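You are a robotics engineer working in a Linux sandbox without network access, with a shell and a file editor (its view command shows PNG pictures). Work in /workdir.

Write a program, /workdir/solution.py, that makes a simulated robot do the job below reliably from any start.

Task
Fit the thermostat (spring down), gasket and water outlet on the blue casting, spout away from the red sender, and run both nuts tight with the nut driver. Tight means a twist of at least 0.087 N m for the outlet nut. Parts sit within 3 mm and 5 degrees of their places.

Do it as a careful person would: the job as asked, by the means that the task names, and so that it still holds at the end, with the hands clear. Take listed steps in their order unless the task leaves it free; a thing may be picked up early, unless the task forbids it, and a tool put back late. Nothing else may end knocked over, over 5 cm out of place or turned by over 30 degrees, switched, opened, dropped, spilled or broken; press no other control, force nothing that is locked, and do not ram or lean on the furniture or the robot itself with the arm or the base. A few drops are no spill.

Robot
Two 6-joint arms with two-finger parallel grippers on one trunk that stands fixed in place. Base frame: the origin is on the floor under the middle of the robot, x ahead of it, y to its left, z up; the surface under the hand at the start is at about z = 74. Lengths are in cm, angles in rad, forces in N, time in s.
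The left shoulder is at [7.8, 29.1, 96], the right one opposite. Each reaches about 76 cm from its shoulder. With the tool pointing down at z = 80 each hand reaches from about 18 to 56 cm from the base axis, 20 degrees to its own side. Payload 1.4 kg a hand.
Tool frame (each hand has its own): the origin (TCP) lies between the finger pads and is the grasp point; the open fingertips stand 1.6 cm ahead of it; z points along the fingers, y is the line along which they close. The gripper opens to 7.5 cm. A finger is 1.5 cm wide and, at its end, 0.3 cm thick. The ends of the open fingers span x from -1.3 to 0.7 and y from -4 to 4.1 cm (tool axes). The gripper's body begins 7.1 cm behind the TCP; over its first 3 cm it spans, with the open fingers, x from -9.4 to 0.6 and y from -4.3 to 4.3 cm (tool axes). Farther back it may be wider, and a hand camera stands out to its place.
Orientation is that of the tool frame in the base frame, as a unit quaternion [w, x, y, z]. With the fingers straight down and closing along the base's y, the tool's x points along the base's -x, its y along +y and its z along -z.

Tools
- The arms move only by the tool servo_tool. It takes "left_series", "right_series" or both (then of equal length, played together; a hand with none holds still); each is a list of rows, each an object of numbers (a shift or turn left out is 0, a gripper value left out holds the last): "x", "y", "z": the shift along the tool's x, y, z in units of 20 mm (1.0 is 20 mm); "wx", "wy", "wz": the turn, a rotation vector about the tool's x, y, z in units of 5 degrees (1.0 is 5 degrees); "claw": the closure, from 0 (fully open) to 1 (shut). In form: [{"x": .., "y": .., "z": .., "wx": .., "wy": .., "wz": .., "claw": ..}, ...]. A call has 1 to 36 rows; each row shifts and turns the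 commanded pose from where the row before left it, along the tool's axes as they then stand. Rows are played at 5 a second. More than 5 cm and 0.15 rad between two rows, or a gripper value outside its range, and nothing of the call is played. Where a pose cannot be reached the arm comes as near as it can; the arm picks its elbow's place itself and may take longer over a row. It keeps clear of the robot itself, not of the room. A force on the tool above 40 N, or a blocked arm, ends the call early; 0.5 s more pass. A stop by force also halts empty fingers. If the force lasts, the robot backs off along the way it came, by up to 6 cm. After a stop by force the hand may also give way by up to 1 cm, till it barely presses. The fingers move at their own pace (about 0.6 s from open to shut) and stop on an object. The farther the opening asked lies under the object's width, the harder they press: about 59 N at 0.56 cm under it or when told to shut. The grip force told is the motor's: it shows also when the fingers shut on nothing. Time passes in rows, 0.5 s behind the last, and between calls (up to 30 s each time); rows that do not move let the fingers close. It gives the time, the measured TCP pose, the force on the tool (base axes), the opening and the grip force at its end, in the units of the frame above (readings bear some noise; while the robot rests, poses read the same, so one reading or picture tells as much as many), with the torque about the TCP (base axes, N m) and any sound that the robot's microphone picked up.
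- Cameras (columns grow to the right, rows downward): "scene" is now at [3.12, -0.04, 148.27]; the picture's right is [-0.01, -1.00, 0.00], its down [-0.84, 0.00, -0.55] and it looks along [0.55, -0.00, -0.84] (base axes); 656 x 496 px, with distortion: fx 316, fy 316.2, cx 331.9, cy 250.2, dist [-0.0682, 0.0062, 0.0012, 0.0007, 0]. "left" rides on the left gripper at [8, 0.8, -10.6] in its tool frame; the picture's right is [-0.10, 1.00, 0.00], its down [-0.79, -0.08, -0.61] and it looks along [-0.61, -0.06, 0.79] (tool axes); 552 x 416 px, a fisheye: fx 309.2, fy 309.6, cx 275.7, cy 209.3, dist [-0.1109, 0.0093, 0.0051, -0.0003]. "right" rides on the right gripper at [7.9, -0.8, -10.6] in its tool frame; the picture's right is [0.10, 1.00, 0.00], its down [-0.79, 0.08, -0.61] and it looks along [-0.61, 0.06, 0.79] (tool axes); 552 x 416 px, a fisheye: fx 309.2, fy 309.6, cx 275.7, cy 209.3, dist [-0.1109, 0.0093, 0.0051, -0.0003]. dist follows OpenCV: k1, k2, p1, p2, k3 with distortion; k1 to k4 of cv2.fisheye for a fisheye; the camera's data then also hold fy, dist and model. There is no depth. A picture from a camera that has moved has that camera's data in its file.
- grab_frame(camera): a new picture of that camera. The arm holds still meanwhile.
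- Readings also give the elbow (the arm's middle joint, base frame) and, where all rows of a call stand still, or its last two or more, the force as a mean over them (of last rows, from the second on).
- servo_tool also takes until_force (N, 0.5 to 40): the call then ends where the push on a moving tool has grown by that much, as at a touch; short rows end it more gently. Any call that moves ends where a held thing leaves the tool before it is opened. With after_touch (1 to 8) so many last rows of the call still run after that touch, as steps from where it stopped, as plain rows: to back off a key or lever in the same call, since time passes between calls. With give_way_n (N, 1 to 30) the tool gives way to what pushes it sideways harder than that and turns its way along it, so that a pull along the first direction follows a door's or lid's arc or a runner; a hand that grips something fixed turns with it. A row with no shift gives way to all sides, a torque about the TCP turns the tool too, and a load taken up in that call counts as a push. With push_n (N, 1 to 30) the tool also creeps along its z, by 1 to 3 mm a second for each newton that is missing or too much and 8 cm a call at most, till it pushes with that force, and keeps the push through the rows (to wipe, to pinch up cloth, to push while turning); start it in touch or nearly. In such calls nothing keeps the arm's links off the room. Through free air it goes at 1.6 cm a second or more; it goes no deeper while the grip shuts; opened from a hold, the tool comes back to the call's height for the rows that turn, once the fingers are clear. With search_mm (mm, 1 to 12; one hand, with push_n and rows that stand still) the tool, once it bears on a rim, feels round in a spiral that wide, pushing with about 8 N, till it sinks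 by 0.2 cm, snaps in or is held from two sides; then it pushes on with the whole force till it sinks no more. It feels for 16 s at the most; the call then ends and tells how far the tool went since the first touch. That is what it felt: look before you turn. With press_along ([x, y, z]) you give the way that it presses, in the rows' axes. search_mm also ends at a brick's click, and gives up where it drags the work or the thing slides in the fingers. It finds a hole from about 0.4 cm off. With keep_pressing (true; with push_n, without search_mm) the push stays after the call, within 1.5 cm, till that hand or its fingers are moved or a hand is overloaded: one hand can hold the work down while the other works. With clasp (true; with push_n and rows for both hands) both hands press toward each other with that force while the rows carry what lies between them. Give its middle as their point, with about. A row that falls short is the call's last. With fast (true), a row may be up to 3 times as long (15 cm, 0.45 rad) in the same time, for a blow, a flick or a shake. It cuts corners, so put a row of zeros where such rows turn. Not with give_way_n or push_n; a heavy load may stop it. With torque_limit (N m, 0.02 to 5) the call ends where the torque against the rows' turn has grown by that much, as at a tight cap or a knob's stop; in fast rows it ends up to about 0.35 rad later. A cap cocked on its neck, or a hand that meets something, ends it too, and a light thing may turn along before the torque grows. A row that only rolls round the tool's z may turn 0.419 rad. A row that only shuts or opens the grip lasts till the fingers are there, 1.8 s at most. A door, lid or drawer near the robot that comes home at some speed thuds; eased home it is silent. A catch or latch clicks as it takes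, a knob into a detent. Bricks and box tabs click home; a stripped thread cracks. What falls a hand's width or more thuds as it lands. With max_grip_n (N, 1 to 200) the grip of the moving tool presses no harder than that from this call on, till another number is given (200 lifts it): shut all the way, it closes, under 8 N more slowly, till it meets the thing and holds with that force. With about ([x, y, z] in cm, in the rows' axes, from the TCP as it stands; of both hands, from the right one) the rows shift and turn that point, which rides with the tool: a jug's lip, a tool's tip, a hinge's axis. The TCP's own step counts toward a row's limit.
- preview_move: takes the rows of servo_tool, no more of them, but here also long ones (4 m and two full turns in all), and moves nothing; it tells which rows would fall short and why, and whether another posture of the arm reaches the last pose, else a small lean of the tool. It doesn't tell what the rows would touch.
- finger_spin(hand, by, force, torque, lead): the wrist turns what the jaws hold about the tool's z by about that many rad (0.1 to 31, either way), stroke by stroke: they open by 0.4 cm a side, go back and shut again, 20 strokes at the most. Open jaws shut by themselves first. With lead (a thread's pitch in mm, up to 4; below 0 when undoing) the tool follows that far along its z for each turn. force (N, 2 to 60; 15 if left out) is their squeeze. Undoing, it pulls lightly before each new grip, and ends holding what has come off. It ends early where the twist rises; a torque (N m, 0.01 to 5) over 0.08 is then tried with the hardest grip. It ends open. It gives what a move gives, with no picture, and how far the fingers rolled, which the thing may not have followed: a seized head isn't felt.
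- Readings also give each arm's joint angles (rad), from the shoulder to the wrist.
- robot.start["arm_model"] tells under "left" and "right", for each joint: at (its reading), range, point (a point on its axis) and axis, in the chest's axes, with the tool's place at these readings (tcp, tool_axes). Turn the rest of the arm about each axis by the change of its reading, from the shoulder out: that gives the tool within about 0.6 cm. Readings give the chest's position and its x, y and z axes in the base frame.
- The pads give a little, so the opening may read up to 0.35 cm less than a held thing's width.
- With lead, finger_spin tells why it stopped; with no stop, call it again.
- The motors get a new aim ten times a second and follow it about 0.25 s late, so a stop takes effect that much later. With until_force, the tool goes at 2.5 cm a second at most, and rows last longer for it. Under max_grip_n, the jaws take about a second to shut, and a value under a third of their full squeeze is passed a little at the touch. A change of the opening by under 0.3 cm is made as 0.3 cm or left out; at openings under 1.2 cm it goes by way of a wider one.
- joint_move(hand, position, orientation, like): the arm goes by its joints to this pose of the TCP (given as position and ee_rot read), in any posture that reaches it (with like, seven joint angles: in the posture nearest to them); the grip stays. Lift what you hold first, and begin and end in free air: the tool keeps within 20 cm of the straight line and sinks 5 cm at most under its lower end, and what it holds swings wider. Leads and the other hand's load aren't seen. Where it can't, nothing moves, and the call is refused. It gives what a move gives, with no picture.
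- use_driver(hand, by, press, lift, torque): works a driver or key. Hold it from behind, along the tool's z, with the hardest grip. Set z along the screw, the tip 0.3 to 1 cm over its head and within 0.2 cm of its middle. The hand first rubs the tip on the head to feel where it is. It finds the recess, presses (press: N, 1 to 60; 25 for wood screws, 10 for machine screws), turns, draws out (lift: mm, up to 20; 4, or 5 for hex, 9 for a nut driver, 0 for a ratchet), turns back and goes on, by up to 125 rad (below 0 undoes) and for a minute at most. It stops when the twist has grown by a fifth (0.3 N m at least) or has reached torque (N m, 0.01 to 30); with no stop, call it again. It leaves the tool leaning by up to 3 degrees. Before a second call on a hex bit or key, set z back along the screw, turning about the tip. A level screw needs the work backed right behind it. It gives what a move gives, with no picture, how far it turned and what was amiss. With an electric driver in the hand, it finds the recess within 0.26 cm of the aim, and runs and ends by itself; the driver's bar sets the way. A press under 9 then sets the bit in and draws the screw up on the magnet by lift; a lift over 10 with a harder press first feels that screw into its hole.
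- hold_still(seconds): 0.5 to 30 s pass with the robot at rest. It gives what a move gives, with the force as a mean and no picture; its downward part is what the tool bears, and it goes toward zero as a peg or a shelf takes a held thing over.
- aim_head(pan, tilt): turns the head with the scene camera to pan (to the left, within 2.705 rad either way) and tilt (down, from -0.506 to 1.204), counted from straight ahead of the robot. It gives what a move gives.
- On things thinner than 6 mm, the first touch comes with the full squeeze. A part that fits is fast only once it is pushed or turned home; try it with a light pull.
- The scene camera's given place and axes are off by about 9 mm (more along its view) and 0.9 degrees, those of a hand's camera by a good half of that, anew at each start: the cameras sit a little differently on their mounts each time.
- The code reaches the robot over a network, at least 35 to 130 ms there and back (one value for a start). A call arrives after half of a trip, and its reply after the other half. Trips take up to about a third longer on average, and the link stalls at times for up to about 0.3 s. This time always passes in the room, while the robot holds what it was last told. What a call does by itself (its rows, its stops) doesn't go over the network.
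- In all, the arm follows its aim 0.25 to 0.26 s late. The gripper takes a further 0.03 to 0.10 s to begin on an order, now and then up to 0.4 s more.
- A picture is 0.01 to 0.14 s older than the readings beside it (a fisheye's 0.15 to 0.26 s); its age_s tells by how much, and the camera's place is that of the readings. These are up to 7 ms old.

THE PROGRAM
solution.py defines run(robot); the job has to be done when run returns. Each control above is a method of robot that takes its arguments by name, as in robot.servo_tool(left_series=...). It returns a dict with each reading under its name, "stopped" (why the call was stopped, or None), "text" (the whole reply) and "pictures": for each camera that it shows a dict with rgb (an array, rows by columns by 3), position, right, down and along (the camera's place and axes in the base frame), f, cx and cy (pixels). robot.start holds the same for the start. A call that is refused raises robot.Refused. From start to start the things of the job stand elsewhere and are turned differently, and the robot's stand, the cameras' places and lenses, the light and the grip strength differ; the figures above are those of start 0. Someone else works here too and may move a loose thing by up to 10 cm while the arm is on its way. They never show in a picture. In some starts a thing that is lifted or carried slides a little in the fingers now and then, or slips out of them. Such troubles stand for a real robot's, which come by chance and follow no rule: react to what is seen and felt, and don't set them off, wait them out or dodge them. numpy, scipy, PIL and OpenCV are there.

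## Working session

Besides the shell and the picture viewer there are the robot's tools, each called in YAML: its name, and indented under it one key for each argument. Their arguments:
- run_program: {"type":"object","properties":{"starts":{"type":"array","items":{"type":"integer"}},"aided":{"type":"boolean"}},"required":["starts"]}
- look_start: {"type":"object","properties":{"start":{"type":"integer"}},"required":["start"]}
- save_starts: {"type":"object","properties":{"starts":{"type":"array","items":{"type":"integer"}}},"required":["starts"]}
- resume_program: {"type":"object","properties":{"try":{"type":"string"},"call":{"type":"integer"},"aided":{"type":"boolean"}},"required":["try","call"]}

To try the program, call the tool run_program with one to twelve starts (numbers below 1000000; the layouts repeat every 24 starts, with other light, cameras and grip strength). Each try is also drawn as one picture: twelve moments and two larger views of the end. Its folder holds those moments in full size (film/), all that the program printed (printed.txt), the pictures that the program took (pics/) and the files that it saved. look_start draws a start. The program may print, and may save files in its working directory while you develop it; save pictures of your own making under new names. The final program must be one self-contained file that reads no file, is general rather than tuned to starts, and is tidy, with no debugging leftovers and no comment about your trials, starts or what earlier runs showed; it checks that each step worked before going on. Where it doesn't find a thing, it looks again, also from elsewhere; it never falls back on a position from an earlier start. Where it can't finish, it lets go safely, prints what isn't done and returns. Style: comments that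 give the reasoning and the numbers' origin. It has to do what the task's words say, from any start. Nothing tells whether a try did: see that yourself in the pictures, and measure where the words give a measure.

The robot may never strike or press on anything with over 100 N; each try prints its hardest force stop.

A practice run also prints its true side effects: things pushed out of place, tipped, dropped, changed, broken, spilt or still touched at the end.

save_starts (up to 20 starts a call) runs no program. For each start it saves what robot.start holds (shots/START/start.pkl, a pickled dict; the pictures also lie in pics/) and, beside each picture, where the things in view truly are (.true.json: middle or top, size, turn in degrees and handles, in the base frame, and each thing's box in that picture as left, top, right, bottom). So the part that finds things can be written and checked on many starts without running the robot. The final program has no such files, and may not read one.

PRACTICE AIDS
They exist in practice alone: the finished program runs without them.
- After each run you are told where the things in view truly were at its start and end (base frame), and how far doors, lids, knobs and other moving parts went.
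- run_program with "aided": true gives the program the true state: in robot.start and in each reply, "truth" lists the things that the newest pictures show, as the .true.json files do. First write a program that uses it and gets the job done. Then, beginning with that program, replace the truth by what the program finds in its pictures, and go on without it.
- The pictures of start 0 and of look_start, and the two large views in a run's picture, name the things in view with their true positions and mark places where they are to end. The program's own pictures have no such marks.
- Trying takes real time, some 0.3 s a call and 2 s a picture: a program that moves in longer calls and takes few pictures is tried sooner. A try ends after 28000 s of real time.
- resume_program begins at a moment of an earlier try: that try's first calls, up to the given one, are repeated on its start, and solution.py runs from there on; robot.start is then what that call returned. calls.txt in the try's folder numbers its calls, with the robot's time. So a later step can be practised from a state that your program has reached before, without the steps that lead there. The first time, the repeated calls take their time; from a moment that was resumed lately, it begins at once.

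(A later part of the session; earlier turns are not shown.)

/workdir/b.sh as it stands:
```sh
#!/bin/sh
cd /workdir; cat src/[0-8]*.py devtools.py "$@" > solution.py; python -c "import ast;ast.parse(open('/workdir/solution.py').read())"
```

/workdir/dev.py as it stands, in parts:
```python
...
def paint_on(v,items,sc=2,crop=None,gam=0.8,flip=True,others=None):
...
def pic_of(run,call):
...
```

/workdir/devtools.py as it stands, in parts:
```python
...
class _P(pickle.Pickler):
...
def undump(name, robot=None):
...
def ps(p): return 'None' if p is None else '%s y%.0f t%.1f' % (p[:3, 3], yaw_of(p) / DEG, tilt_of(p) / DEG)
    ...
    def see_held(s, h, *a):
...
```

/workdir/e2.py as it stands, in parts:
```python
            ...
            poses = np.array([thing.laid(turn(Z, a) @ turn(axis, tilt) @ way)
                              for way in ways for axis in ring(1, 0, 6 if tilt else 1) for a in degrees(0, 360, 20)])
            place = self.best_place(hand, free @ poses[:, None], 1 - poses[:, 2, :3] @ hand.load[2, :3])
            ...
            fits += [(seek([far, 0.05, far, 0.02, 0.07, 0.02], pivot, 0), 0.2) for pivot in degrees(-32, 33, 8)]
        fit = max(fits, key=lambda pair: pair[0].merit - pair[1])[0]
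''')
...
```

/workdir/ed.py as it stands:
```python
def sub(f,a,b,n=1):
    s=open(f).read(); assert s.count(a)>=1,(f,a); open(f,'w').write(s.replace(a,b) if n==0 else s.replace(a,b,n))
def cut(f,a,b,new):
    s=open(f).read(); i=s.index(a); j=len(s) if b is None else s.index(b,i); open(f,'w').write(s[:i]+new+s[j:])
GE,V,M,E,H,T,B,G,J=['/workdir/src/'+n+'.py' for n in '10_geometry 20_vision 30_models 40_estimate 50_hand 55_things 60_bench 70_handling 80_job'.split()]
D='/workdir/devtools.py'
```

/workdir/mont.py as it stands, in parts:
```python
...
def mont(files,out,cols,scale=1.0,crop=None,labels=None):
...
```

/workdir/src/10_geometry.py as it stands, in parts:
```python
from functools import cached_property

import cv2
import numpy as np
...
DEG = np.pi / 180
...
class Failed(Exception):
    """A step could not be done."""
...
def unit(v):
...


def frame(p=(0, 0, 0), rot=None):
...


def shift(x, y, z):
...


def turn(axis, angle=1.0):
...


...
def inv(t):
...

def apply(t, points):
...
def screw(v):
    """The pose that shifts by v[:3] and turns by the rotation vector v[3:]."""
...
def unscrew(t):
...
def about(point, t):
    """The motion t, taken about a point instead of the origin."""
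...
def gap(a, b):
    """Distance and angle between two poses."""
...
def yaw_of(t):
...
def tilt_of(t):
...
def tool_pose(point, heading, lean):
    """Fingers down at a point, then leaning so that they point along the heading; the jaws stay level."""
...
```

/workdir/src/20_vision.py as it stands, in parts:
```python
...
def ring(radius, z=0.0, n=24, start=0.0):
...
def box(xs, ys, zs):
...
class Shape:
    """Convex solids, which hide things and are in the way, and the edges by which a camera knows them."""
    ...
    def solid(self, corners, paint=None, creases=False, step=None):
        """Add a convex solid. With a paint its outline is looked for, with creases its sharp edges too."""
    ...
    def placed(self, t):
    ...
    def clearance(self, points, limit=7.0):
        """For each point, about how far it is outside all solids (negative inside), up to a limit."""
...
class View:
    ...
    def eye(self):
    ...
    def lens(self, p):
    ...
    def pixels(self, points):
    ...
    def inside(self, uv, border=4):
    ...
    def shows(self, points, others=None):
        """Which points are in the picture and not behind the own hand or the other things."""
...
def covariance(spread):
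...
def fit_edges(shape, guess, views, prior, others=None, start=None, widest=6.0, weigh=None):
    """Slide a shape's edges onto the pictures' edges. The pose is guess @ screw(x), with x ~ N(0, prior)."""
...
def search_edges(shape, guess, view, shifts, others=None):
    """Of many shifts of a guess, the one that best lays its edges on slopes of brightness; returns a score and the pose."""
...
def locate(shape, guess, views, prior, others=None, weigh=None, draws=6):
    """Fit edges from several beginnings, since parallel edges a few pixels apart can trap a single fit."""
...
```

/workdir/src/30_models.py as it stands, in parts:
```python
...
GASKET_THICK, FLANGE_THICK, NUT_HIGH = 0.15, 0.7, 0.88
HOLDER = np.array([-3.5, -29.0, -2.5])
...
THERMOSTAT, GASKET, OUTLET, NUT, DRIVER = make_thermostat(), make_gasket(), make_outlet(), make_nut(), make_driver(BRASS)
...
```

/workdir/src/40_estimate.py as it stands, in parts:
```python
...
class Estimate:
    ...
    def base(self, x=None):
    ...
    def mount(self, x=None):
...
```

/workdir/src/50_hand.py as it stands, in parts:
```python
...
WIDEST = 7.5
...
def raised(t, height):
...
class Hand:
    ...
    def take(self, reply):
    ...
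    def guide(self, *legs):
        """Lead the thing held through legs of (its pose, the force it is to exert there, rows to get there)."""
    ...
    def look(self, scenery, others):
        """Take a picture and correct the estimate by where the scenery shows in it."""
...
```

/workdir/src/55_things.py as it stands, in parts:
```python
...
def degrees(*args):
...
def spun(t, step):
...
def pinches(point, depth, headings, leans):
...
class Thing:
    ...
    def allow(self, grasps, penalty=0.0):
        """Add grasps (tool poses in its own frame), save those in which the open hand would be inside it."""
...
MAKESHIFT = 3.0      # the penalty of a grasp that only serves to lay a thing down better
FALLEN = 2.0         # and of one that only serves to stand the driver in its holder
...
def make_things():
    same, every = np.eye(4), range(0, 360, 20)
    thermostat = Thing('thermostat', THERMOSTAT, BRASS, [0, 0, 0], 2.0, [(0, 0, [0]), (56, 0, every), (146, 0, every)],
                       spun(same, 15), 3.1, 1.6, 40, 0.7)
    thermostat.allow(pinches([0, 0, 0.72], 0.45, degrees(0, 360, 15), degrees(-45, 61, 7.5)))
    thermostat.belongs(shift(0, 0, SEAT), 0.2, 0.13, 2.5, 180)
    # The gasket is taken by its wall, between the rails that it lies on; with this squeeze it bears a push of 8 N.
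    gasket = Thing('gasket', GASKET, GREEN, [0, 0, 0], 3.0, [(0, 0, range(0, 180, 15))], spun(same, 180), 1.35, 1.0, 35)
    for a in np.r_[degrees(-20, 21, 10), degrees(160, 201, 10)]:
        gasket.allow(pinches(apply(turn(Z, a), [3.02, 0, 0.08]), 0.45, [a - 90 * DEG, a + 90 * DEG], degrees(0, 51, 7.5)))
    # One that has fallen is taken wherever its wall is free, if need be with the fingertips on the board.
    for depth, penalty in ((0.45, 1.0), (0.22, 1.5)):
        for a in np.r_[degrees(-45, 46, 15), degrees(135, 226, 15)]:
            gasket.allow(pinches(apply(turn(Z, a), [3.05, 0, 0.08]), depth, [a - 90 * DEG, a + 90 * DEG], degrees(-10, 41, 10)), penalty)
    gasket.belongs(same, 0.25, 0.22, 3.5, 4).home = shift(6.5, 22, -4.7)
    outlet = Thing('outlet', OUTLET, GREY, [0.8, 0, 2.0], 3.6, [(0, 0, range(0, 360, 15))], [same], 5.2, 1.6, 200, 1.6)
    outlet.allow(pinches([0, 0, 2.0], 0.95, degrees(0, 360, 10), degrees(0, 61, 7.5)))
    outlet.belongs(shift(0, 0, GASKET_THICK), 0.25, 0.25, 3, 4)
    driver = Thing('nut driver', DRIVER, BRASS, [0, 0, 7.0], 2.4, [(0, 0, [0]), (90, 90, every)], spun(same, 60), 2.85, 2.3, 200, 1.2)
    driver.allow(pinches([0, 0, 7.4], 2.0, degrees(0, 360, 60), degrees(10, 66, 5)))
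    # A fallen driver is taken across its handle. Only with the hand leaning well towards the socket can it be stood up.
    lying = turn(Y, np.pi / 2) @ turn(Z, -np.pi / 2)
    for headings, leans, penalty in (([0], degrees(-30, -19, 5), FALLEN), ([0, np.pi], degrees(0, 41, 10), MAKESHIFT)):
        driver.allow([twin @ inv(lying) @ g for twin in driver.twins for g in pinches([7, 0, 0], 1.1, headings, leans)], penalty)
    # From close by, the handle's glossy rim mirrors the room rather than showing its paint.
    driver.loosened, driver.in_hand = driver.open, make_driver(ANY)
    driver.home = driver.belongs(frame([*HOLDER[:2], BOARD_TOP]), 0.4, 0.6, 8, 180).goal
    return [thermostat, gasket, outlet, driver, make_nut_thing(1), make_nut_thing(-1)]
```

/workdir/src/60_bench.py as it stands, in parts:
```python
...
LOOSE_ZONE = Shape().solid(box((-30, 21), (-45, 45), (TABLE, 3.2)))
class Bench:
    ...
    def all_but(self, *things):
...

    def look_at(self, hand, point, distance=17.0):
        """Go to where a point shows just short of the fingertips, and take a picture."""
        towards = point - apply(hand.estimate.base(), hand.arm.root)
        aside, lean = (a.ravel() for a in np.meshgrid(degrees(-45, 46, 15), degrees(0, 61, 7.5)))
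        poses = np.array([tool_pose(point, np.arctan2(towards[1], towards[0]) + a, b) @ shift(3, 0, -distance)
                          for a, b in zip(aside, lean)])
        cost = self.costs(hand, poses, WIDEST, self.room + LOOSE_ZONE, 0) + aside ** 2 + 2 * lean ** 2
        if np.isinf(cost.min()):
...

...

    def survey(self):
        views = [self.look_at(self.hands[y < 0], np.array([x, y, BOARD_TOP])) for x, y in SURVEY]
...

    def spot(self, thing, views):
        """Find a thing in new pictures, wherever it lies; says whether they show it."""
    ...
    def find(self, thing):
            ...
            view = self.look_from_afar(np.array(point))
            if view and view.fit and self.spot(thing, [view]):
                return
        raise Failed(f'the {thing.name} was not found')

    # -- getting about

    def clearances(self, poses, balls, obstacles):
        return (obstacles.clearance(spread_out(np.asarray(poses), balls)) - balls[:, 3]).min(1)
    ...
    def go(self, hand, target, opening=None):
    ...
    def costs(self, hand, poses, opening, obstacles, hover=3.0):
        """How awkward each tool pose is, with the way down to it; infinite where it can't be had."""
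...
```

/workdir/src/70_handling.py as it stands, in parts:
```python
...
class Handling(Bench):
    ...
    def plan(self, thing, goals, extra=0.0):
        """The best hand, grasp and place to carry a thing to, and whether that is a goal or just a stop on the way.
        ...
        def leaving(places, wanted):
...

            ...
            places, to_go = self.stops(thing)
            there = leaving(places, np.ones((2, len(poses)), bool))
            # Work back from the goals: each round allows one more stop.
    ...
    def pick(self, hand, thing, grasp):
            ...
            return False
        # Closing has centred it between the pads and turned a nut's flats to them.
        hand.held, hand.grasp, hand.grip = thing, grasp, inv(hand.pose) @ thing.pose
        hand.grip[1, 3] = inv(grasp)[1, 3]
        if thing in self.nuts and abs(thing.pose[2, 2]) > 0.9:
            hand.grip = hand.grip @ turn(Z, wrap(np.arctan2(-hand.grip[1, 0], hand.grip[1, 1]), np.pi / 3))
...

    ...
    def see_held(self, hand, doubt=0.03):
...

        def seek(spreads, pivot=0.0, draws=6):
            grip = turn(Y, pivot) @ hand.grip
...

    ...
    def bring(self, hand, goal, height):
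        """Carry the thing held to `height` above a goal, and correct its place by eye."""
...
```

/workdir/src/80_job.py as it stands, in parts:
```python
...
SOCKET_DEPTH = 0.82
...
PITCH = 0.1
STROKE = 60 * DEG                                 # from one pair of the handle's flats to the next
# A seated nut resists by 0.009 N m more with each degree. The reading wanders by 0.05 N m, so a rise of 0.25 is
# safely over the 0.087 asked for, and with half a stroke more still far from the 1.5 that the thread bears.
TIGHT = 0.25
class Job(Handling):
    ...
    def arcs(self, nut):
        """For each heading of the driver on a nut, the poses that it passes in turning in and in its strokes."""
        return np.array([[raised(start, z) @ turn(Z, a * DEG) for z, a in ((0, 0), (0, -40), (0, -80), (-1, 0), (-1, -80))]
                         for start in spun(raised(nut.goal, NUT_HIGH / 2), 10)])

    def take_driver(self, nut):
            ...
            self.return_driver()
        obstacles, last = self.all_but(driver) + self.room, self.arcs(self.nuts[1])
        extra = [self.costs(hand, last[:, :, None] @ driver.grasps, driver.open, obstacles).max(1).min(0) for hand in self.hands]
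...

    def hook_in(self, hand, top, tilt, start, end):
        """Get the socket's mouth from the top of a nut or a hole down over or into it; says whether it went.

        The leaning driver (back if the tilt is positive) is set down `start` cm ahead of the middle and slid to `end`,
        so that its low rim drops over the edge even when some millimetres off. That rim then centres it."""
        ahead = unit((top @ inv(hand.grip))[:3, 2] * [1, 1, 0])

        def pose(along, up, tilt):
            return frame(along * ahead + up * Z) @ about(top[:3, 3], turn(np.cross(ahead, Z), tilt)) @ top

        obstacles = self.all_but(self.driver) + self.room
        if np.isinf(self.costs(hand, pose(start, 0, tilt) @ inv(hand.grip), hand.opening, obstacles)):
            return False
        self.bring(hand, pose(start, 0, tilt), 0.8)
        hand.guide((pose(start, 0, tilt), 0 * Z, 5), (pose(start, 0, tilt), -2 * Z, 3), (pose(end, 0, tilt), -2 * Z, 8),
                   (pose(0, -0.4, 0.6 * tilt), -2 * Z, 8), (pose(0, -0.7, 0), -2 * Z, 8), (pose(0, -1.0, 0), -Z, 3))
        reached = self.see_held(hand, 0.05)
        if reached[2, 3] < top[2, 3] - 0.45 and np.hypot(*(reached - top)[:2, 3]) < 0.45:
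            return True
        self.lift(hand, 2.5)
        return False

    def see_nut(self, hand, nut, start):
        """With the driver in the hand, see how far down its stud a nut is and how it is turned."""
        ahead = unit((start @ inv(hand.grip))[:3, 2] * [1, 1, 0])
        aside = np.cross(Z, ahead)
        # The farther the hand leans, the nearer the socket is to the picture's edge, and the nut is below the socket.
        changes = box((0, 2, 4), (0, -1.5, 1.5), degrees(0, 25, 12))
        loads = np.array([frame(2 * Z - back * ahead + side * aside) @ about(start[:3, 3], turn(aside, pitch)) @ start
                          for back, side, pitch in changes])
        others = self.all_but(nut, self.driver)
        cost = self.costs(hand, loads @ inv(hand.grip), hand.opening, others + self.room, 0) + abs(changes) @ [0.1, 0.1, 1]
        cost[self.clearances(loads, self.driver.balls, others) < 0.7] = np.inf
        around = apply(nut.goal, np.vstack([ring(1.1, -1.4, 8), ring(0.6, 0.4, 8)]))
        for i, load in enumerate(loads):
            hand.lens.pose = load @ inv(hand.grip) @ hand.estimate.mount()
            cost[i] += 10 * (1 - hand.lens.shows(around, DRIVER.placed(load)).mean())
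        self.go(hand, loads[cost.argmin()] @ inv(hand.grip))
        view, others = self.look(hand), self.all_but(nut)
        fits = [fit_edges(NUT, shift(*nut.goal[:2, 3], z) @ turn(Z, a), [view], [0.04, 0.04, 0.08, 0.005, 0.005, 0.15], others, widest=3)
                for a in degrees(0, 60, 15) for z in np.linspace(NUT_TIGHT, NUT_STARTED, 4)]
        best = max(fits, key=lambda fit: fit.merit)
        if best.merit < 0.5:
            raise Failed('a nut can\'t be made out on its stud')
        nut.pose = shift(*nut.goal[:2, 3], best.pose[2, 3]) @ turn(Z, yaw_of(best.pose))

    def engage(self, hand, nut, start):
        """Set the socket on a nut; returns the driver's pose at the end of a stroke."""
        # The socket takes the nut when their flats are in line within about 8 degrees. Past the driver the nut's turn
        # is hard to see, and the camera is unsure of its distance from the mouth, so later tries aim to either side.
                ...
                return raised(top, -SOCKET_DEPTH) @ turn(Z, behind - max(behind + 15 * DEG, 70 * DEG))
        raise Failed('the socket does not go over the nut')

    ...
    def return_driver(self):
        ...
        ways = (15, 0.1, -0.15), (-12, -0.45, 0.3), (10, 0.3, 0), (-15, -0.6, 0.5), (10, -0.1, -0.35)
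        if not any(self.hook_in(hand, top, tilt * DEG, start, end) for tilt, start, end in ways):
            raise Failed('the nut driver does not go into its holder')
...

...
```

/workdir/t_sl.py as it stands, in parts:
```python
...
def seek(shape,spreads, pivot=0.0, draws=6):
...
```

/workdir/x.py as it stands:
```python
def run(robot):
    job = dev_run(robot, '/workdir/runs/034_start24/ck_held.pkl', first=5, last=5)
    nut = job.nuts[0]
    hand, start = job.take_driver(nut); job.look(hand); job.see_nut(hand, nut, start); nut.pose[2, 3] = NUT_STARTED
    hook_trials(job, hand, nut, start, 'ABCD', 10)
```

```bash
cd /workdir && cat > e5.py <<'EOF'
from ed import *
cut(G, "        def seek(spreads, pivot=0.0, draws=6):", "        fit = max(fits, key=lambda pair", '''        def seek(pose, spreads, draws):
            grip = inv(hand.pose) @ pose
            rates = np.stack([unscrew(inv(grip) @ screw(1e-4 * d) @ grip) * 1e4 for d in np.eye(6)], 1)
            return locate(thing.in_hand, pose, [view], rates @ covariance(spreads) @ rates.T, others, draws=draws)

        # Between the pads it can shift along the tool's x and z and turn about its y, by up to 2 cm and 25 degrees.
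        # Among many fits some look good by chance, so the farther a slide, the clearer it has to show.
        fits = [(seek(believed, [doubt] * 3 + [doubt / 3] * 3, 2), 0), (seek(believed, [0.3, 0.05, 0.3, 0.02, 0.15, 0.02], 6), 0.1)]
        if fits[1][0].merit < 0.78:
            far = min(1.2, 0.5 * thing.size)
            steps = np.linspace(-far, far, 25)
            shifts = box(steps, [0], steps) @ hand.pose[:3, :3].T
            slid = sorted((search_edges(thing.in_hand, raised(hand.pose @ turn(Y, pivot) @ hand.grip, -sunk), view, shifts, others)
                           for pivot in degrees(-32, 33, 4) for sunk in (0, far)), key=lambda found: -found[0])
            fits += [(seek(pose, [0.15, 0.05, 0.15, 0.02, 0.04, 0.02], 0), 0.2) for _, pose in slid[:6]]
''')
cut(J, '''        """Get the socket's mouth from''', "        reached = self.see_held(hand, 0.05)", '''        """Get the socket's mouth from the top of a nut or a hole down over or into it; says whether it went.

        The driver leans by `tilt` degrees (back if positive), is set down `start` cm ahead of the middle and slid to `end`,
        so that its low rim drops over the edge even when some millimetres off. Weaving from side to side lets that rim
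        centre it. Then it twists to and fro, since a socket only takes a nut with their flats in line within 8 degrees."""
        ahead = unit((top @ inv(hand.grip))[:3, 2] * [1, 1, 0])
        aside = np.cross(Z, ahead)

        def pose(along, side, up, tilt, spin=0.0):
            lean = turn(Z, spin) @ turn(aside, -tilt * DEG)
            return frame(along * ahead + side * aside + up * Z) @ about(top[:3, 3], lean) @ top

        def wave(k, rows):
            return np.sin(2 * np.pi * k / rows)

        first = pose(start, 0, 0, tilt)
        slide = [pose(start + (end - start) * k / 28, min(0.35, 0.5 - k / 80) * wave(k, 8), 0, tilt) for k in range(1, 29)]
        sink = [pose(end * (1 - k / 32), 0.12 * wave(k, 6), -k / 80, tilt * (1 - k / 60), twist * wave(k, 24)) for k in range(1, 25)]
        tools = np.array([first] + sink[5::12]) @ inv(hand.grip)
        if np.isinf(self.costs(hand, tools, hand.opening, self.all_but(self.driver) + self.room).max()):
            return False
        self.bring(hand, first, 0.8)
        hand.guide((first, 0 * Z, 4), (first, -3 * Z, 3), *[(p, -3 * Z, 1) for p in slide], *[(p, -2 * Z, 1) for p in sink],
                   (raised(top, -0.7), -2 * Z, 8), (raised(top, -1.0), -Z, 3))
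        # Standing on the rim it bears 5 to 10 N by now; otherwise only friction holds it up.
        if hand.force[2] < 4.5:
            hand.guide((raised(top, -1.3), -Z, 3))
''')
sub(J, "def hook_in(self, hand, top, tilt, start, end):", "def hook_in(self, hand, top, tilt, start, end, twist=0.0):")
sub(J, "reached[2, 3] < top[2, 3] - 0.45 and np.hypot(*(reached - top)[:2, 3]) < 0.45:", "reached[2, 3] < top[2, 3] - 0.5 and np.hypot(*(reached - top)[:2, 3]) < 0.55:")
sub(J, "self.hook_in(hand, top, tilt * DEG, start, end) for", "self.hook_in(hand, top, *way) for")
sub(J, " for tilt, start, end in ways", " for way in ways")
cut(J, "        # The socket takes the nut when their flats", "        raise Failed('the socket does not go over", '''        # Past the driver the nut's turn is hard to see, and the camera is unsure of its distance from the mouth,
        # so later tries aim to either side.
        for aim, spin, tilt in ((0, 0, 20), (0, 0, 15), (-0.15, 20, 20), (0.15, -20, 15), (0, 0, 10)):
            if nut.turned:
                self.see_nut(hand, nut, start)
            nut.turned = True
            behind = TWIST + (yaw_of(start) - yaw_of(nut.pose) + spin * DEG - TWIST) % STROKE
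            top = frame(nut.pose[:3, 3] + NUT_HIGH / 2 * Z) @ turn(Z, yaw_of(start) - behind)
            if self.hook_in(hand, top, tilt, aim - 0.3, aim + 0.4, TWIST):
                return raised(top, -SOCKET_DEPTH) @ turn(Z, min(behind - STROKE - TWIST, -TWIST))
''')
sub(J, "STROKE = 60 * DEG                                 # from one pair of the handle's flats to the next\n",
 "STROKE = 60 * DEG                                 # from one pair of the handle's flats to the next\nTWIST = 12 * DEG                                  # how far the socket feels for a nut's flats, either way\n")
sub(J, "turn(Z, a * DEG) for z, a in ((0, 0), (0, -40), (0, -80), (-1, 0), (-1, -80))]", "turn(Z, -share * (STROKE + 2 * TWIST))\n                          for z, share in ((0, 0), (0, 0.5), (0, 1), (-1, 0), (-1, 1))]")
cut(J, "        ahead = unit((start @ inv(hand.grip))[:3, 2] * [1, 1, 0])\n        aside = np.cross(Z, ahead)\n        # The farther", "        self.go(hand, loads[cost.argmin()]", '''        # The farther the hand leans, the nearer the socket is to the picture's edge, and the nut is below the socket.
        loads, cost = [], []
        for heading in degrees(-80, 41, 20):
            ahead = unit((turn(Z, heading) @ start @ inv(hand.grip))[:3, 2] * [1, 1, 0])
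            aside = np.cross(Z, ahead)
            for back, side, pitch in box((0, 2, 4), (0, -1.5, 1.5), degrees(0, 25, 12)):
                lean = about(start[:3, 3], turn(aside, pitch) @ turn(Z, heading))
                loads.append(frame(2 * Z - back * ahead + side * aside) @ lean @ start)
                cost.append(0.1 * back + 0.1 * abs(side) + pitch)
        loads, others = np.array(loads), self.all_but(nut, self.driver)
        cost += self.costs(hand, loads @ inv(hand.grip), hand.opening, others + self.room, 0)
        cost[self.clearances(loads, self.driver.balls, others) < 0.7] = np.inf
        around = apply(nut.goal, np.vstack([ring(0.8, -0.8, 8), ring(0.6, 0.4, 8)]))
        for i in np.flatnonzero(np.isfinite(cost)):
            hand.lens.pose = loads[i] @ inv(hand.grip) @ hand.estimate.mount()
            shown = hand.lens.shows(around, others + DRIVER.placed(loads[i])) & hand.lens.inside(hand.lens.pixels(around), 25)
            cost[i] += 10 * (1 - shown.mean()) + 2 * (gap(loads[i], hand.load)[0] < 1)      # a second look is from elsewhere
''')
EOF
python e5.py && cat > t_fd.py <<'EOF'
from dev import *
r='runs/033_start53'
job=undump(r+'/ck_5.pkl')[0]
d=job.driver; h=job.hands[0]; h.opening=7.5; d.pose=None; d.last=shift(1.5,4.2,3.8)
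class R:
    def __init__(s,c): s.c=c
    def grab_frame(s,camera): return {'pictures':{camera:pic_of(r,s.c)[1]}}
ims=[]
ax=np.array([.88,.47,0]); ax=unit(ax*np.cos(15*DEG)-Z*np.sin(15*DEG))
T=frame(np.array([7.2,7.2,-3.0])-4.9*ax,np.c_[np.cross(unit(np.cross(Z,ax)),ax),unit(np.cross(Z,ax)),ax])
for c in (311,315,319,323):
    h.robot=R(c); v=job.look(h); d.pose=None; t0=time.time(); job.spot(d,[v]); print(c,ps(d.pose),apply(d.pose,[0,0,4.9]),time.time()-t0)
    o=job.all_but(d)
    f=max((locate(d.shape,T@turn(Z,a),[v],[.2,.2,.2,.05,.05,.2],o) for a in degrees(0,60,15)),key=lambda f:f.merit); print('  from true',ps(f.pose),apply(f.pose,[0,0,4.9]),f.merit, fit_edges(d.shape,d.pose,[v],[.02]*3+[.003]*3,o,widest=2).merit)
    cc=v.pixels(apply(T,[0,0,4.9]))
    ims+=[paint_on(v,[(d.shape,p)],crop=(cc,50),sc=4,others=o) for p in (d.pose,f.pose)]
mont(ims,'v/m.png',4)
d.pose=f.pose
tops = spun(frame(HOLDER), 10)
try: print(job.plan(d,np.stack([tops, raised(tops, -3)], 1)))
except Failed as e: print(e)
EOF
python t_fd.py
```

```text
311 [ 2.39  5.22 -3.86] y-71 t90.1 [ 7.03  6.79 -3.87] 0.2022402286529541
  from true [ 2.78  5.15 -1.97] y56 t103.6 [ 7.23  6.85 -3.12] 0.5438929364959045 0.6332254957906853
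315 [ 2.43  5.01 -3.87] y-70 t90.3 [ 7.02  6.71 -3.89] 0.3110542297363281
  from true [ 3.06  5.3  -1.88] y49 t105.7 [ 7.49  6.94 -3.21] 0.5366390283545477 0.6512236967918119
319 [ 3.24  5.36 -3.66] y-73 t97.6 [ 7.88  6.78 -4.31] 0.23160004615783691
  from true [ 2.71  5.23 -2.09] y58 t103.3 [ 7.2   6.84 -3.22] 0.5453547496189461 0.8130715183586754
323 [ 3.33  4.91 -3.71] y-74 t97.5 [ 7.88  6.62 -4.35] 1.0224180221557617
  from true [ 2.73  4.97 -1.92] y59 t104.4 [ 7.13  6.74 -3.14] 0.5188497241492236 0.6142423623677644
the nut driver can't be reached as it lies
```

View /workdir/v/m.png

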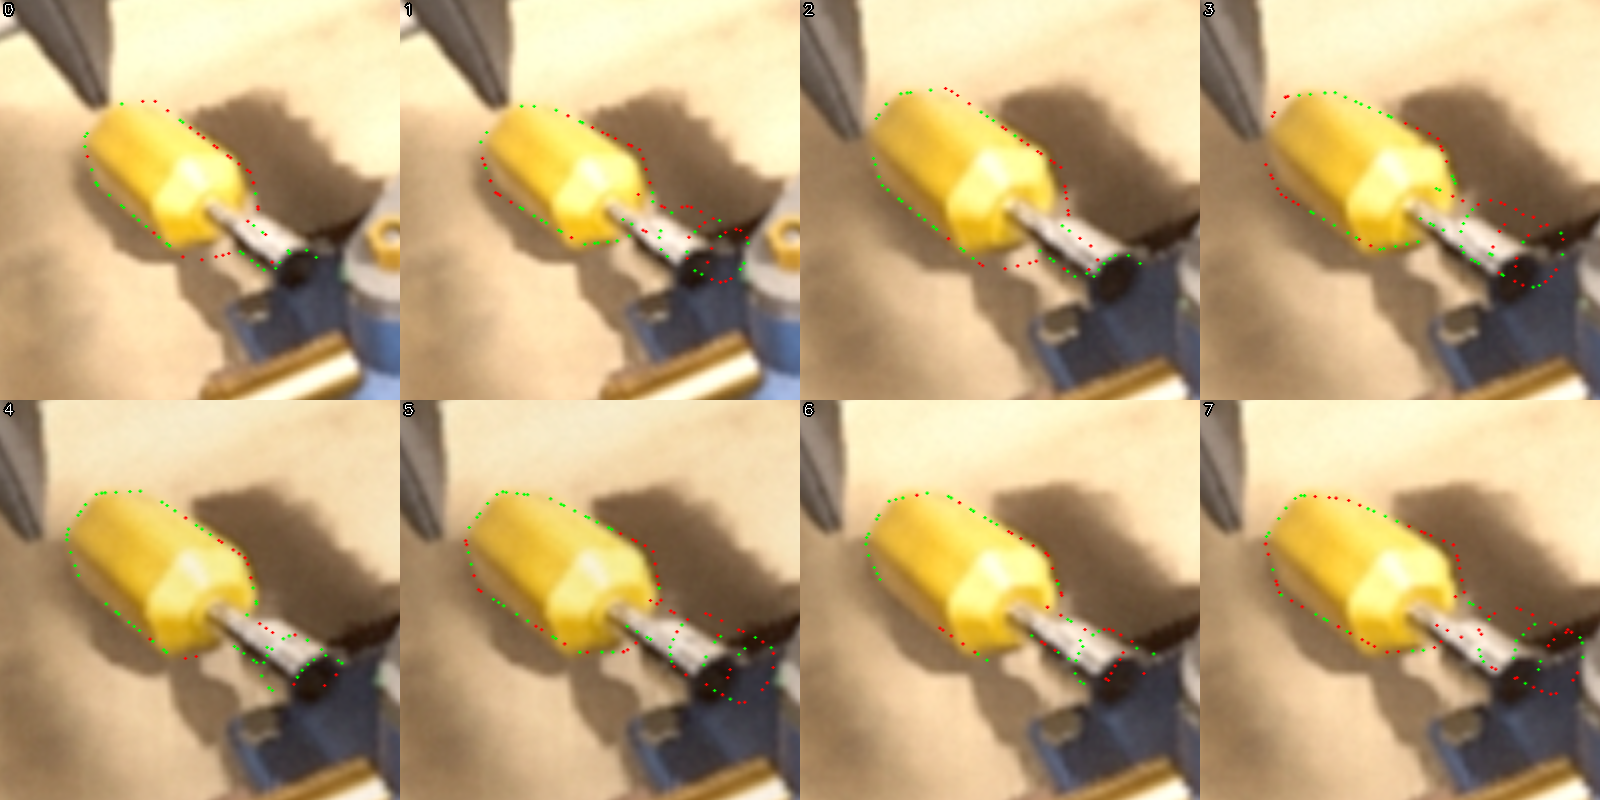

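```bash
cd /workdir && cat > t_fd2.py <<'EOF'
from dev import *
run=sys.argv[1]
job=undump(run+'/ck_5.pkl')[0]
for t,n in zip(job.things,make_things()):
    n.pose,n.fitted=t.pose,t.fitted; t.__dict__.update(n.__dict__)
d=job.driver; rng=np.random.default_rng(0)
o=job.all_but(d); obst=o+job.room
def lie(c,az):
    # lowest resting pose over tilt for a centre (x,y) and an axis direction
    best=None
    pts=d.corners[::3]; pts=np.vstack([pts]+[ring(.43,z,6) for z in (2.5,3,3.5)]+[ring(1.5,z,6) for z in (6,7,8)])
    for tl in degrees(60,131,5):
        R=turn(Z,az)@turn(Y,tl)@turn(Z,-np.pi/2); P=apply(R,pts-[0,0,6.3])+[c[0],c[1],0]
        zs=np.arange(6,-7,-.1); cl=(obst.clearance(P[None]+zs[:,None,None]*Z,1.0).min(1)<-.02); z=zs[max(cl.argmax()-1,0)]
        if best is None or z<best[0]-.01+.02*(abs(tl-np.pi/2)<.01): best=(z,frame([c[0],c[1],z])@R@shift(0,0,-6.3))
    return best
n=0;bad=0
while n<int(sys.argv[2]):
    c=rng.normal(size=2)*[7,10]+[2,0]; 
    if c[0]>17: continue
    z,T=lie(c,rng.uniform(0,6.3))
    if z>-2.2: continue
    n+=1; poses=T@d.grasps
    tk=[np.isfinite(job.costs(h,poses,d.open,obst)).sum() for h in job.hands]
    rc=[np.isfinite(job.costs(h,poses,d.open,Shape().solid(box((90,91),(0,1),(0,1))))).sum() for h in job.hands]
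    if not sum(tk): bad+=1; print(c.round(1),'z %.1f az %.0f tilt %.0f'%(z,np.arctan2(T[1,2],T[0,2])/DEG,tilt_of(T)/DEG),tk,rc)
print(bad,n)
EOF
time python t_fd2.py runs/033_start53 60
```

```text
[11.1  9.5] z -4.2 az -164 tilt 90 [np.int64(0), np.int64(0)] [np.int64(8), np.int64(0)]
[ 12.5 -12.6] z -4.2 az 116 tilt 90 [np.int64(0), np.int64(0)] [np.int64(3), np.int64(14)]
[-0.2 14.6] z -4.1 az -135 tilt 90 [np.int64(0), np.int64(0)] [np.int64(34), np.int64(0)]
[14.6 13.2] z -4.2 az -76 tilt 90 [np.int64(0), np.int64(0)] [np.int64(10), np.int64(0)]
[ -1.1 -11.7] z -4.2 az 33 tilt 90 [np.int64(0), np.int64(0)] [np.int64(14), np.int64(10)]
[ 9.  -6.2] z -4.2 az -180 tilt 90 [np.int64(0), np.int64(0)] [np.int64(6), np.int64(5)]
[-2.6  9.4] z -3.1 az -86 tilt 75 [np.int64(0), np.int64(0)] [np.int64(29), np.int64(22)]
[16.   1.9] z -4.2 az -76 tilt 90 [np.int64(0), np.int64(0)] [np.int64(6), np.int64(10)]
[6.4 5.8] z -3.6 az -97 tilt 90 [np.int64(0), np.int64(0)] [np.int64(20), np.int64(7)]
[13.  -4.3] z -4.2 az -14 tilt 90 [np.int64(0), np.int64(0)] [np.int64(3), np.int64(4)]
[ 3.7 10.3] z -4.2 az -39 tilt 90 [np.int64(0), np.int64(0)] [np.int64(10), np.int64(12)]
[-3.3 14.2] z -3.7 az 24 tilt 85 [np.int64(0), np.int64(0)] [np.int64(18), np.int64(3)]
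[7.9 0.8] z -4.2 az 87 tilt 90 [np.int64(0), np.int64(0)] [np.int64(27), np.int64(5)]
[ 1.2 -8. ] z -2.4 az 28 tilt 110 [np.int64(0), np.int64(0)] [np.int64(11), np.int64(4)]
[13.5  9.2] z -4.2 az 66 tilt 90 [np.int64(0), np.int64(0)] [np.int64(13), np.int64(0)]
[-1.3 13.9] z -4.2 az -170 tilt 90 [np.int64(0), np.int64(0)] [np.int64(12), np.int64(4)]
[ 9.6 -0.5] z -4.2 az -81 tilt 90 [np.int64(0), np.int64(0)] [np.int64(8), np.int64(19)]
[ 13.5 -12.8] z -4.2 az 115 tilt 90 [np.int64(0), np.int64(0)] [np.int64(3), np.int64(13)]
[ 7.6 -4.8] z -4.2 az 140 tilt 90 [np.int64(0), np.int64(0)] [np.int64(6), np.int64(19)]
[-12.1  -6.5] z -5.4 az -117 tilt 100 [np.int64(0), np.int64(0)] [np.int64(26), np.int64(13)]
[-1.5 13.6] z -4.2 az 166 tilt 90 [np.int64(0), np.int64(0)] [np.int64(14), np.int64(16)]
[ 13.1 -12.6] z -4.2 az 66 tilt 90 [np.int64(0), np.int64(0)] [np.int64(13), np.int64(5)]
[-5.  -6.4] z -2.9 az 153 tilt 115 [np.int64(0), np.int64(0)] [np.int64(12), np.int64(15)]
[ 7.3 -9.6] z -3.7 az -36 tilt 110 [np.int64(0), np.int64(0)] [np.int64(1), np.int64(10)]
24 60
real	0m13.562s
user	0m18.869s
sys	0m0.143s
```

```bash
cd /workdir && cat > e6.py <<'EOF'
from ed import *
sub(T, '''    # From close by, the handle's glossy rim''', '''    # Next to the casting or far away it takes what there is: either end of the handle, askew, or leaning sideways.
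    for along, askew, (roll, depth) in product((5.6, 7, 8.6), (0, -22, 22), ((0, 0.9), (-15, 0.6), (15, 0.6), (30, 0.3), (-30, 0.3))):
        grasps = [shift(along, 0, 0) @ turn(X, roll * DEG) @ g
                  for g in pinches([0, 0, 0], depth, degrees(askew, 360 + askew, 180), degrees(-15, 61, 15))]
        driver.allow([twin @ inv(lying) @ g for twin in driver.twins for g in grasps],
                     MAKESHIFT + 0.5 + 0.3 * abs(along - 6.5) + 0.03 * (abs(askew) + abs(roll)))
    # From close by, the handle's glossy rim''')
sub(GE, 'from functools import cached_property\n', 'from functools import cached_property\nfrom itertools import product\n')
EOF
python e6.py; time python t_fd2.py runs/033_start53 60
```

```text
[13.  -4.3] z -4.2 az -14 tilt 90 [np.int64(0), np.int64(0)] [np.int64(233), np.int64(205)]
[ 9.6 -0.5] z -4.2 az -81 tilt 90 [np.int64(0), np.int64(0)] [np.int64(396), np.int64(308)]
[ 7.6 -4.8] z -4.2 az 140 tilt 90 [np.int64(0), np.int64(0)] [np.int64(338), np.int64(395)]
3 60
real	0m37.108s
user	1m3.859s
sys	0m0.211s
```

```bash
cd /workdir && cat > e7.py <<'EOF'
from ed import *
sub(G, "there = leaving(places, np.ones((2, len(poses)), bool))", "there = leaving(places, (taking < taking.min() + 1.5) | (thing.penalty <= MAKESHIFT))")
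sub(G, '''        # Closing has centred it between the pads and turned a nut's flats to them.
        hand.held, hand.grasp, hand.grip = thing, grasp, inv(hand.pose) @ thing.pose
        hand.grip[1, 3] = inv(grasp)[1, 3]
''', '''        # Closing has centred it between the pads, and turned the driver's length or a nut's flats along them.
        hand.held, hand.grasp, hand.grip = thing, grasp, inv(hand.pose) @ thing.pose
        hand.grip[1, 3] = inv(grasp)[1, 3]
        if thing is self.driver:
            axis = hand.grip[:3, 2]
            hand.grip = turn(np.cross(axis, unit(axis * [1, 0, 1]))) @ hand.grip
            hand.grip[1, 3] = 0
''')
cut(J, "        obstacles, last = self.all_but(driver) + self.room, self.arcs(self.nuts[1])", "    def hook_in", '''        obstacles, upright = self.all_but(driver) + self.room, driver.penalty < FALLEN
        tools, extra = self.arcs(self.nuts[1])[:, :, None] @ driver.grasps[upright], np.full((2, len(upright)), np.inf)
        extra[:, upright] = [self.costs(hand, tools, driver.open, obstacles).max(1).min(0) for hand in self.hands]
        return self.take(driver, arcs, extra)

''')
EOF
python e7.py; python t_fd.py 2>&1 | tail -12; sed -n 118,133p src/20_vision.py
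```

```text
311 [ 2.39  5.22 -3.86] y-71 t90.1 [ 7.03  6.79 -3.87] 0.212660551071167
  from true [ 2.78  5.15 -1.97] y56 t103.6 [ 7.23  6.85 -3.12] 0.5438929364959045 0.6332254957906853
315 [ 2.43  5.01 -3.87] y-70 t90.3 [ 7.02  6.71 -3.89] 0.35048961639404297
  from true [ 3.06  5.3  -1.88] y49 t105.7 [ 7.49  6.94 -3.21] 0.5366390283545477 0.6512236967918119
319 [ 3.24  5.36 -3.66] y-73 t97.6 [ 7.88  6.78 -4.31] 0.3006174564361572
  from true [ 2.71  5.23 -2.09] y58 t103.3 [ 7.2   6.84 -3.22] 0.5453547496189461 0.8130715183586754
323 [ 3.33  4.91 -3.71] y-74 t97.5 [ 7.88  6.62 -4.35] 1.0617327690124512
  from true [ 2.73  4.97 -1.92] y59 t104.4 [ 7.13  6.74 -3.14] 0.5188497241492236 0.6142423623677644
the nut driver can't be reached as it lies
    def clearance(self, points, limit=7.0):
        """For each point, about how far it is outside all solids (negative inside), up to a limit."""
        flat = np.reshape(points, (-1, 3))
        least = np.full(len(flat), limit)
        low, high = flat.min(0) - limit, flat.max(0) + limit
        for planes, _, _, corners in self.solids:
            a, b = corners.min(0), corners.max(0)
            if (a < high).all() and (b > low).all():
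                off = np.linalg.norm(np.maximum(0, np.maximum(a - flat, flat - b)), axis=1)
                near = np.flatnonzero(off < least.clip(1e-9))
                depth = (flat[near] @ planes[:, :3].T + planes[:, 3]).max(1)
                least[near] = np.minimum(least[near], np.where(off[near] > 0, np.maximum(depth, off[near]), depth))
        return least.reshape(np.shape(points)[:-1])


# ---------------------------------------------------------------- pictures
```

```bash
cd /workdir && cat > t_fd3.py <<'EOF'
from dev import *
job=undump('runs/033_start53/ck_5.pkl')[0]
for t,n in zip(job.things,make_things()):
    n.pose,n.fitted=t.pose,t.fitted; t.__dict__.update(n.__dict__)
d=job.driver
ax=unit(np.array([7.2,6.84,-3.2])-[2.71,5.23,-2.09]); s=unit(np.cross(Z,ax))
T=frame([2.71,5.23,-2.09],np.c_[np.cross(s,ax),s,ax])
obst=job.all_but(d)+job.room
for a in (0,15,30):
    d.pose=T@turn(Z,a*DEG); poses=d.pose@d.grasps
    print([np.isfinite(job.costs(h,poses,d.open,obst)).sum() for h in job.hands],[np.isfinite(job.costs(h,poses,d.open,job.room)).sum() for h in job.hands])
    tops = spun(frame(HOLDER), 10); t0=time.time()
    try: h,g,p,f=job.plan(d,np.stack([tops, raised(tops, -3)], 1)); print(h.side,ps(p),f,time.time()-t0)
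    except Failed as e: print(e)
EOF
python t_fd3.py
```

```text
[np.int64(52), np.int64(0)] [np.int64(302), np.int64(40)]
left [-16.     2.    -5.36] y-75 t90.0 False 1.5039153099060059
[np.int64(74), np.int64(0)] [np.int64(288), np.int64(44)]
left [-16.     2.    -5.36] y-75 t90.0 False 1.305511474609375
[np.int64(68), np.int64(0)] [np.int64(284), np.int64(38)]
left [-16.     2.    -5.36] y-75 t90.0 False 1.551971673965454
```

```bash
cd /workdir && cat > e8.py <<'EOF'
from ed import *
cut(B, "    def look_at(self, hand, point", "    def survey(self):", '''    def look_at(self, hand, point, unlike=None):
        """Go to where a point shows 17 cm beyond the fingertips, if need be well away from an earlier view; take a picture."""
        towards = point - apply(hand.estimate.base(), hand.arm.root)
        aside, lean = (a.ravel() for a in np.meshgrid(degrees(-45, 46, 15), degrees(0, 61, 7.5)))
        poses = np.array([tool_pose(point, np.arctan2(towards[1], towards[0]) + a, b) @ shift(3, 0, -17)
                          for a, b in zip(aside, lean)])
        cost = self.costs(hand, poses, WIDEST, self.room + LOOSE_ZONE, 0) + aside ** 2 + 2 * lean ** 2
        if unlike:
            cost -= 0.15 * np.linalg.norm((poses @ hand.mount)[:, :3, 3] - unlike.eye, axis=1).clip(0, 14)
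        if np.isinf(cost.min()):
            return None
        self.go(hand, poses[cost.argmin()], WIDEST)
        return self.look(hand)

    def look_from_afar(self, point, unlike=None):
        """The same, with the nearer hand that can."""
        hands = sorted(self.hands, key=lambda hand: np.linalg.norm(apply(hand.estimate.base(), hand.arm.root) - point))
        return self.look_at(hands[0], point, unlike) or self.look_at(hands[1], point, unlike)

''')
sub(B, '''            if view and view.fit and self.spot(thing, [view]):
                return
''', '''            if view and view.fit and self.spot(thing, [view]):
                # If it leans on something, one picture leaves its distance open.
                seen, second = thing.pose, self.look_from_afar(apply(thing.pose, thing.middle), view)
                if second and second.fit and not self.spot(thing, [view, second]):
                    thing.pose = seen
                return
''')
EOF
python e8.py; echo 'def run(robot):
    dev_run(robot)' > x.py; ./b.sh x.py; grep -n "look_at\|look_from_afar" src/*.py | cut -c1-140
```

```text
src/60_bench.py:88:    def look_at(self, hand, point, unlike=None):
src/60_bench.py:102:    def look_from_afar(self, point, unlike=None):
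src/60_bench.py:105:        return self.look_at(hands[0], point, unlike) or self.look_at(hands[1], point, unlike)
src/60_bench.py:108:        views = [self.look_at(self.hands[y < 0], np.array([x, y, BOARD_TOP])) for x, y in SURVEY]
src/60_bench.py:152:            view = self.look_from_afar(np.array(point))
src/60_bench.py:155:                seen, second = thing.pose, self.look_from_afar(apply(thing.pose, thing.middle), view)
src/80_job.py:20:        for look in (lambda: self.look(hand), lambda: self.look_from_afar(goal[:3, 3])):
```

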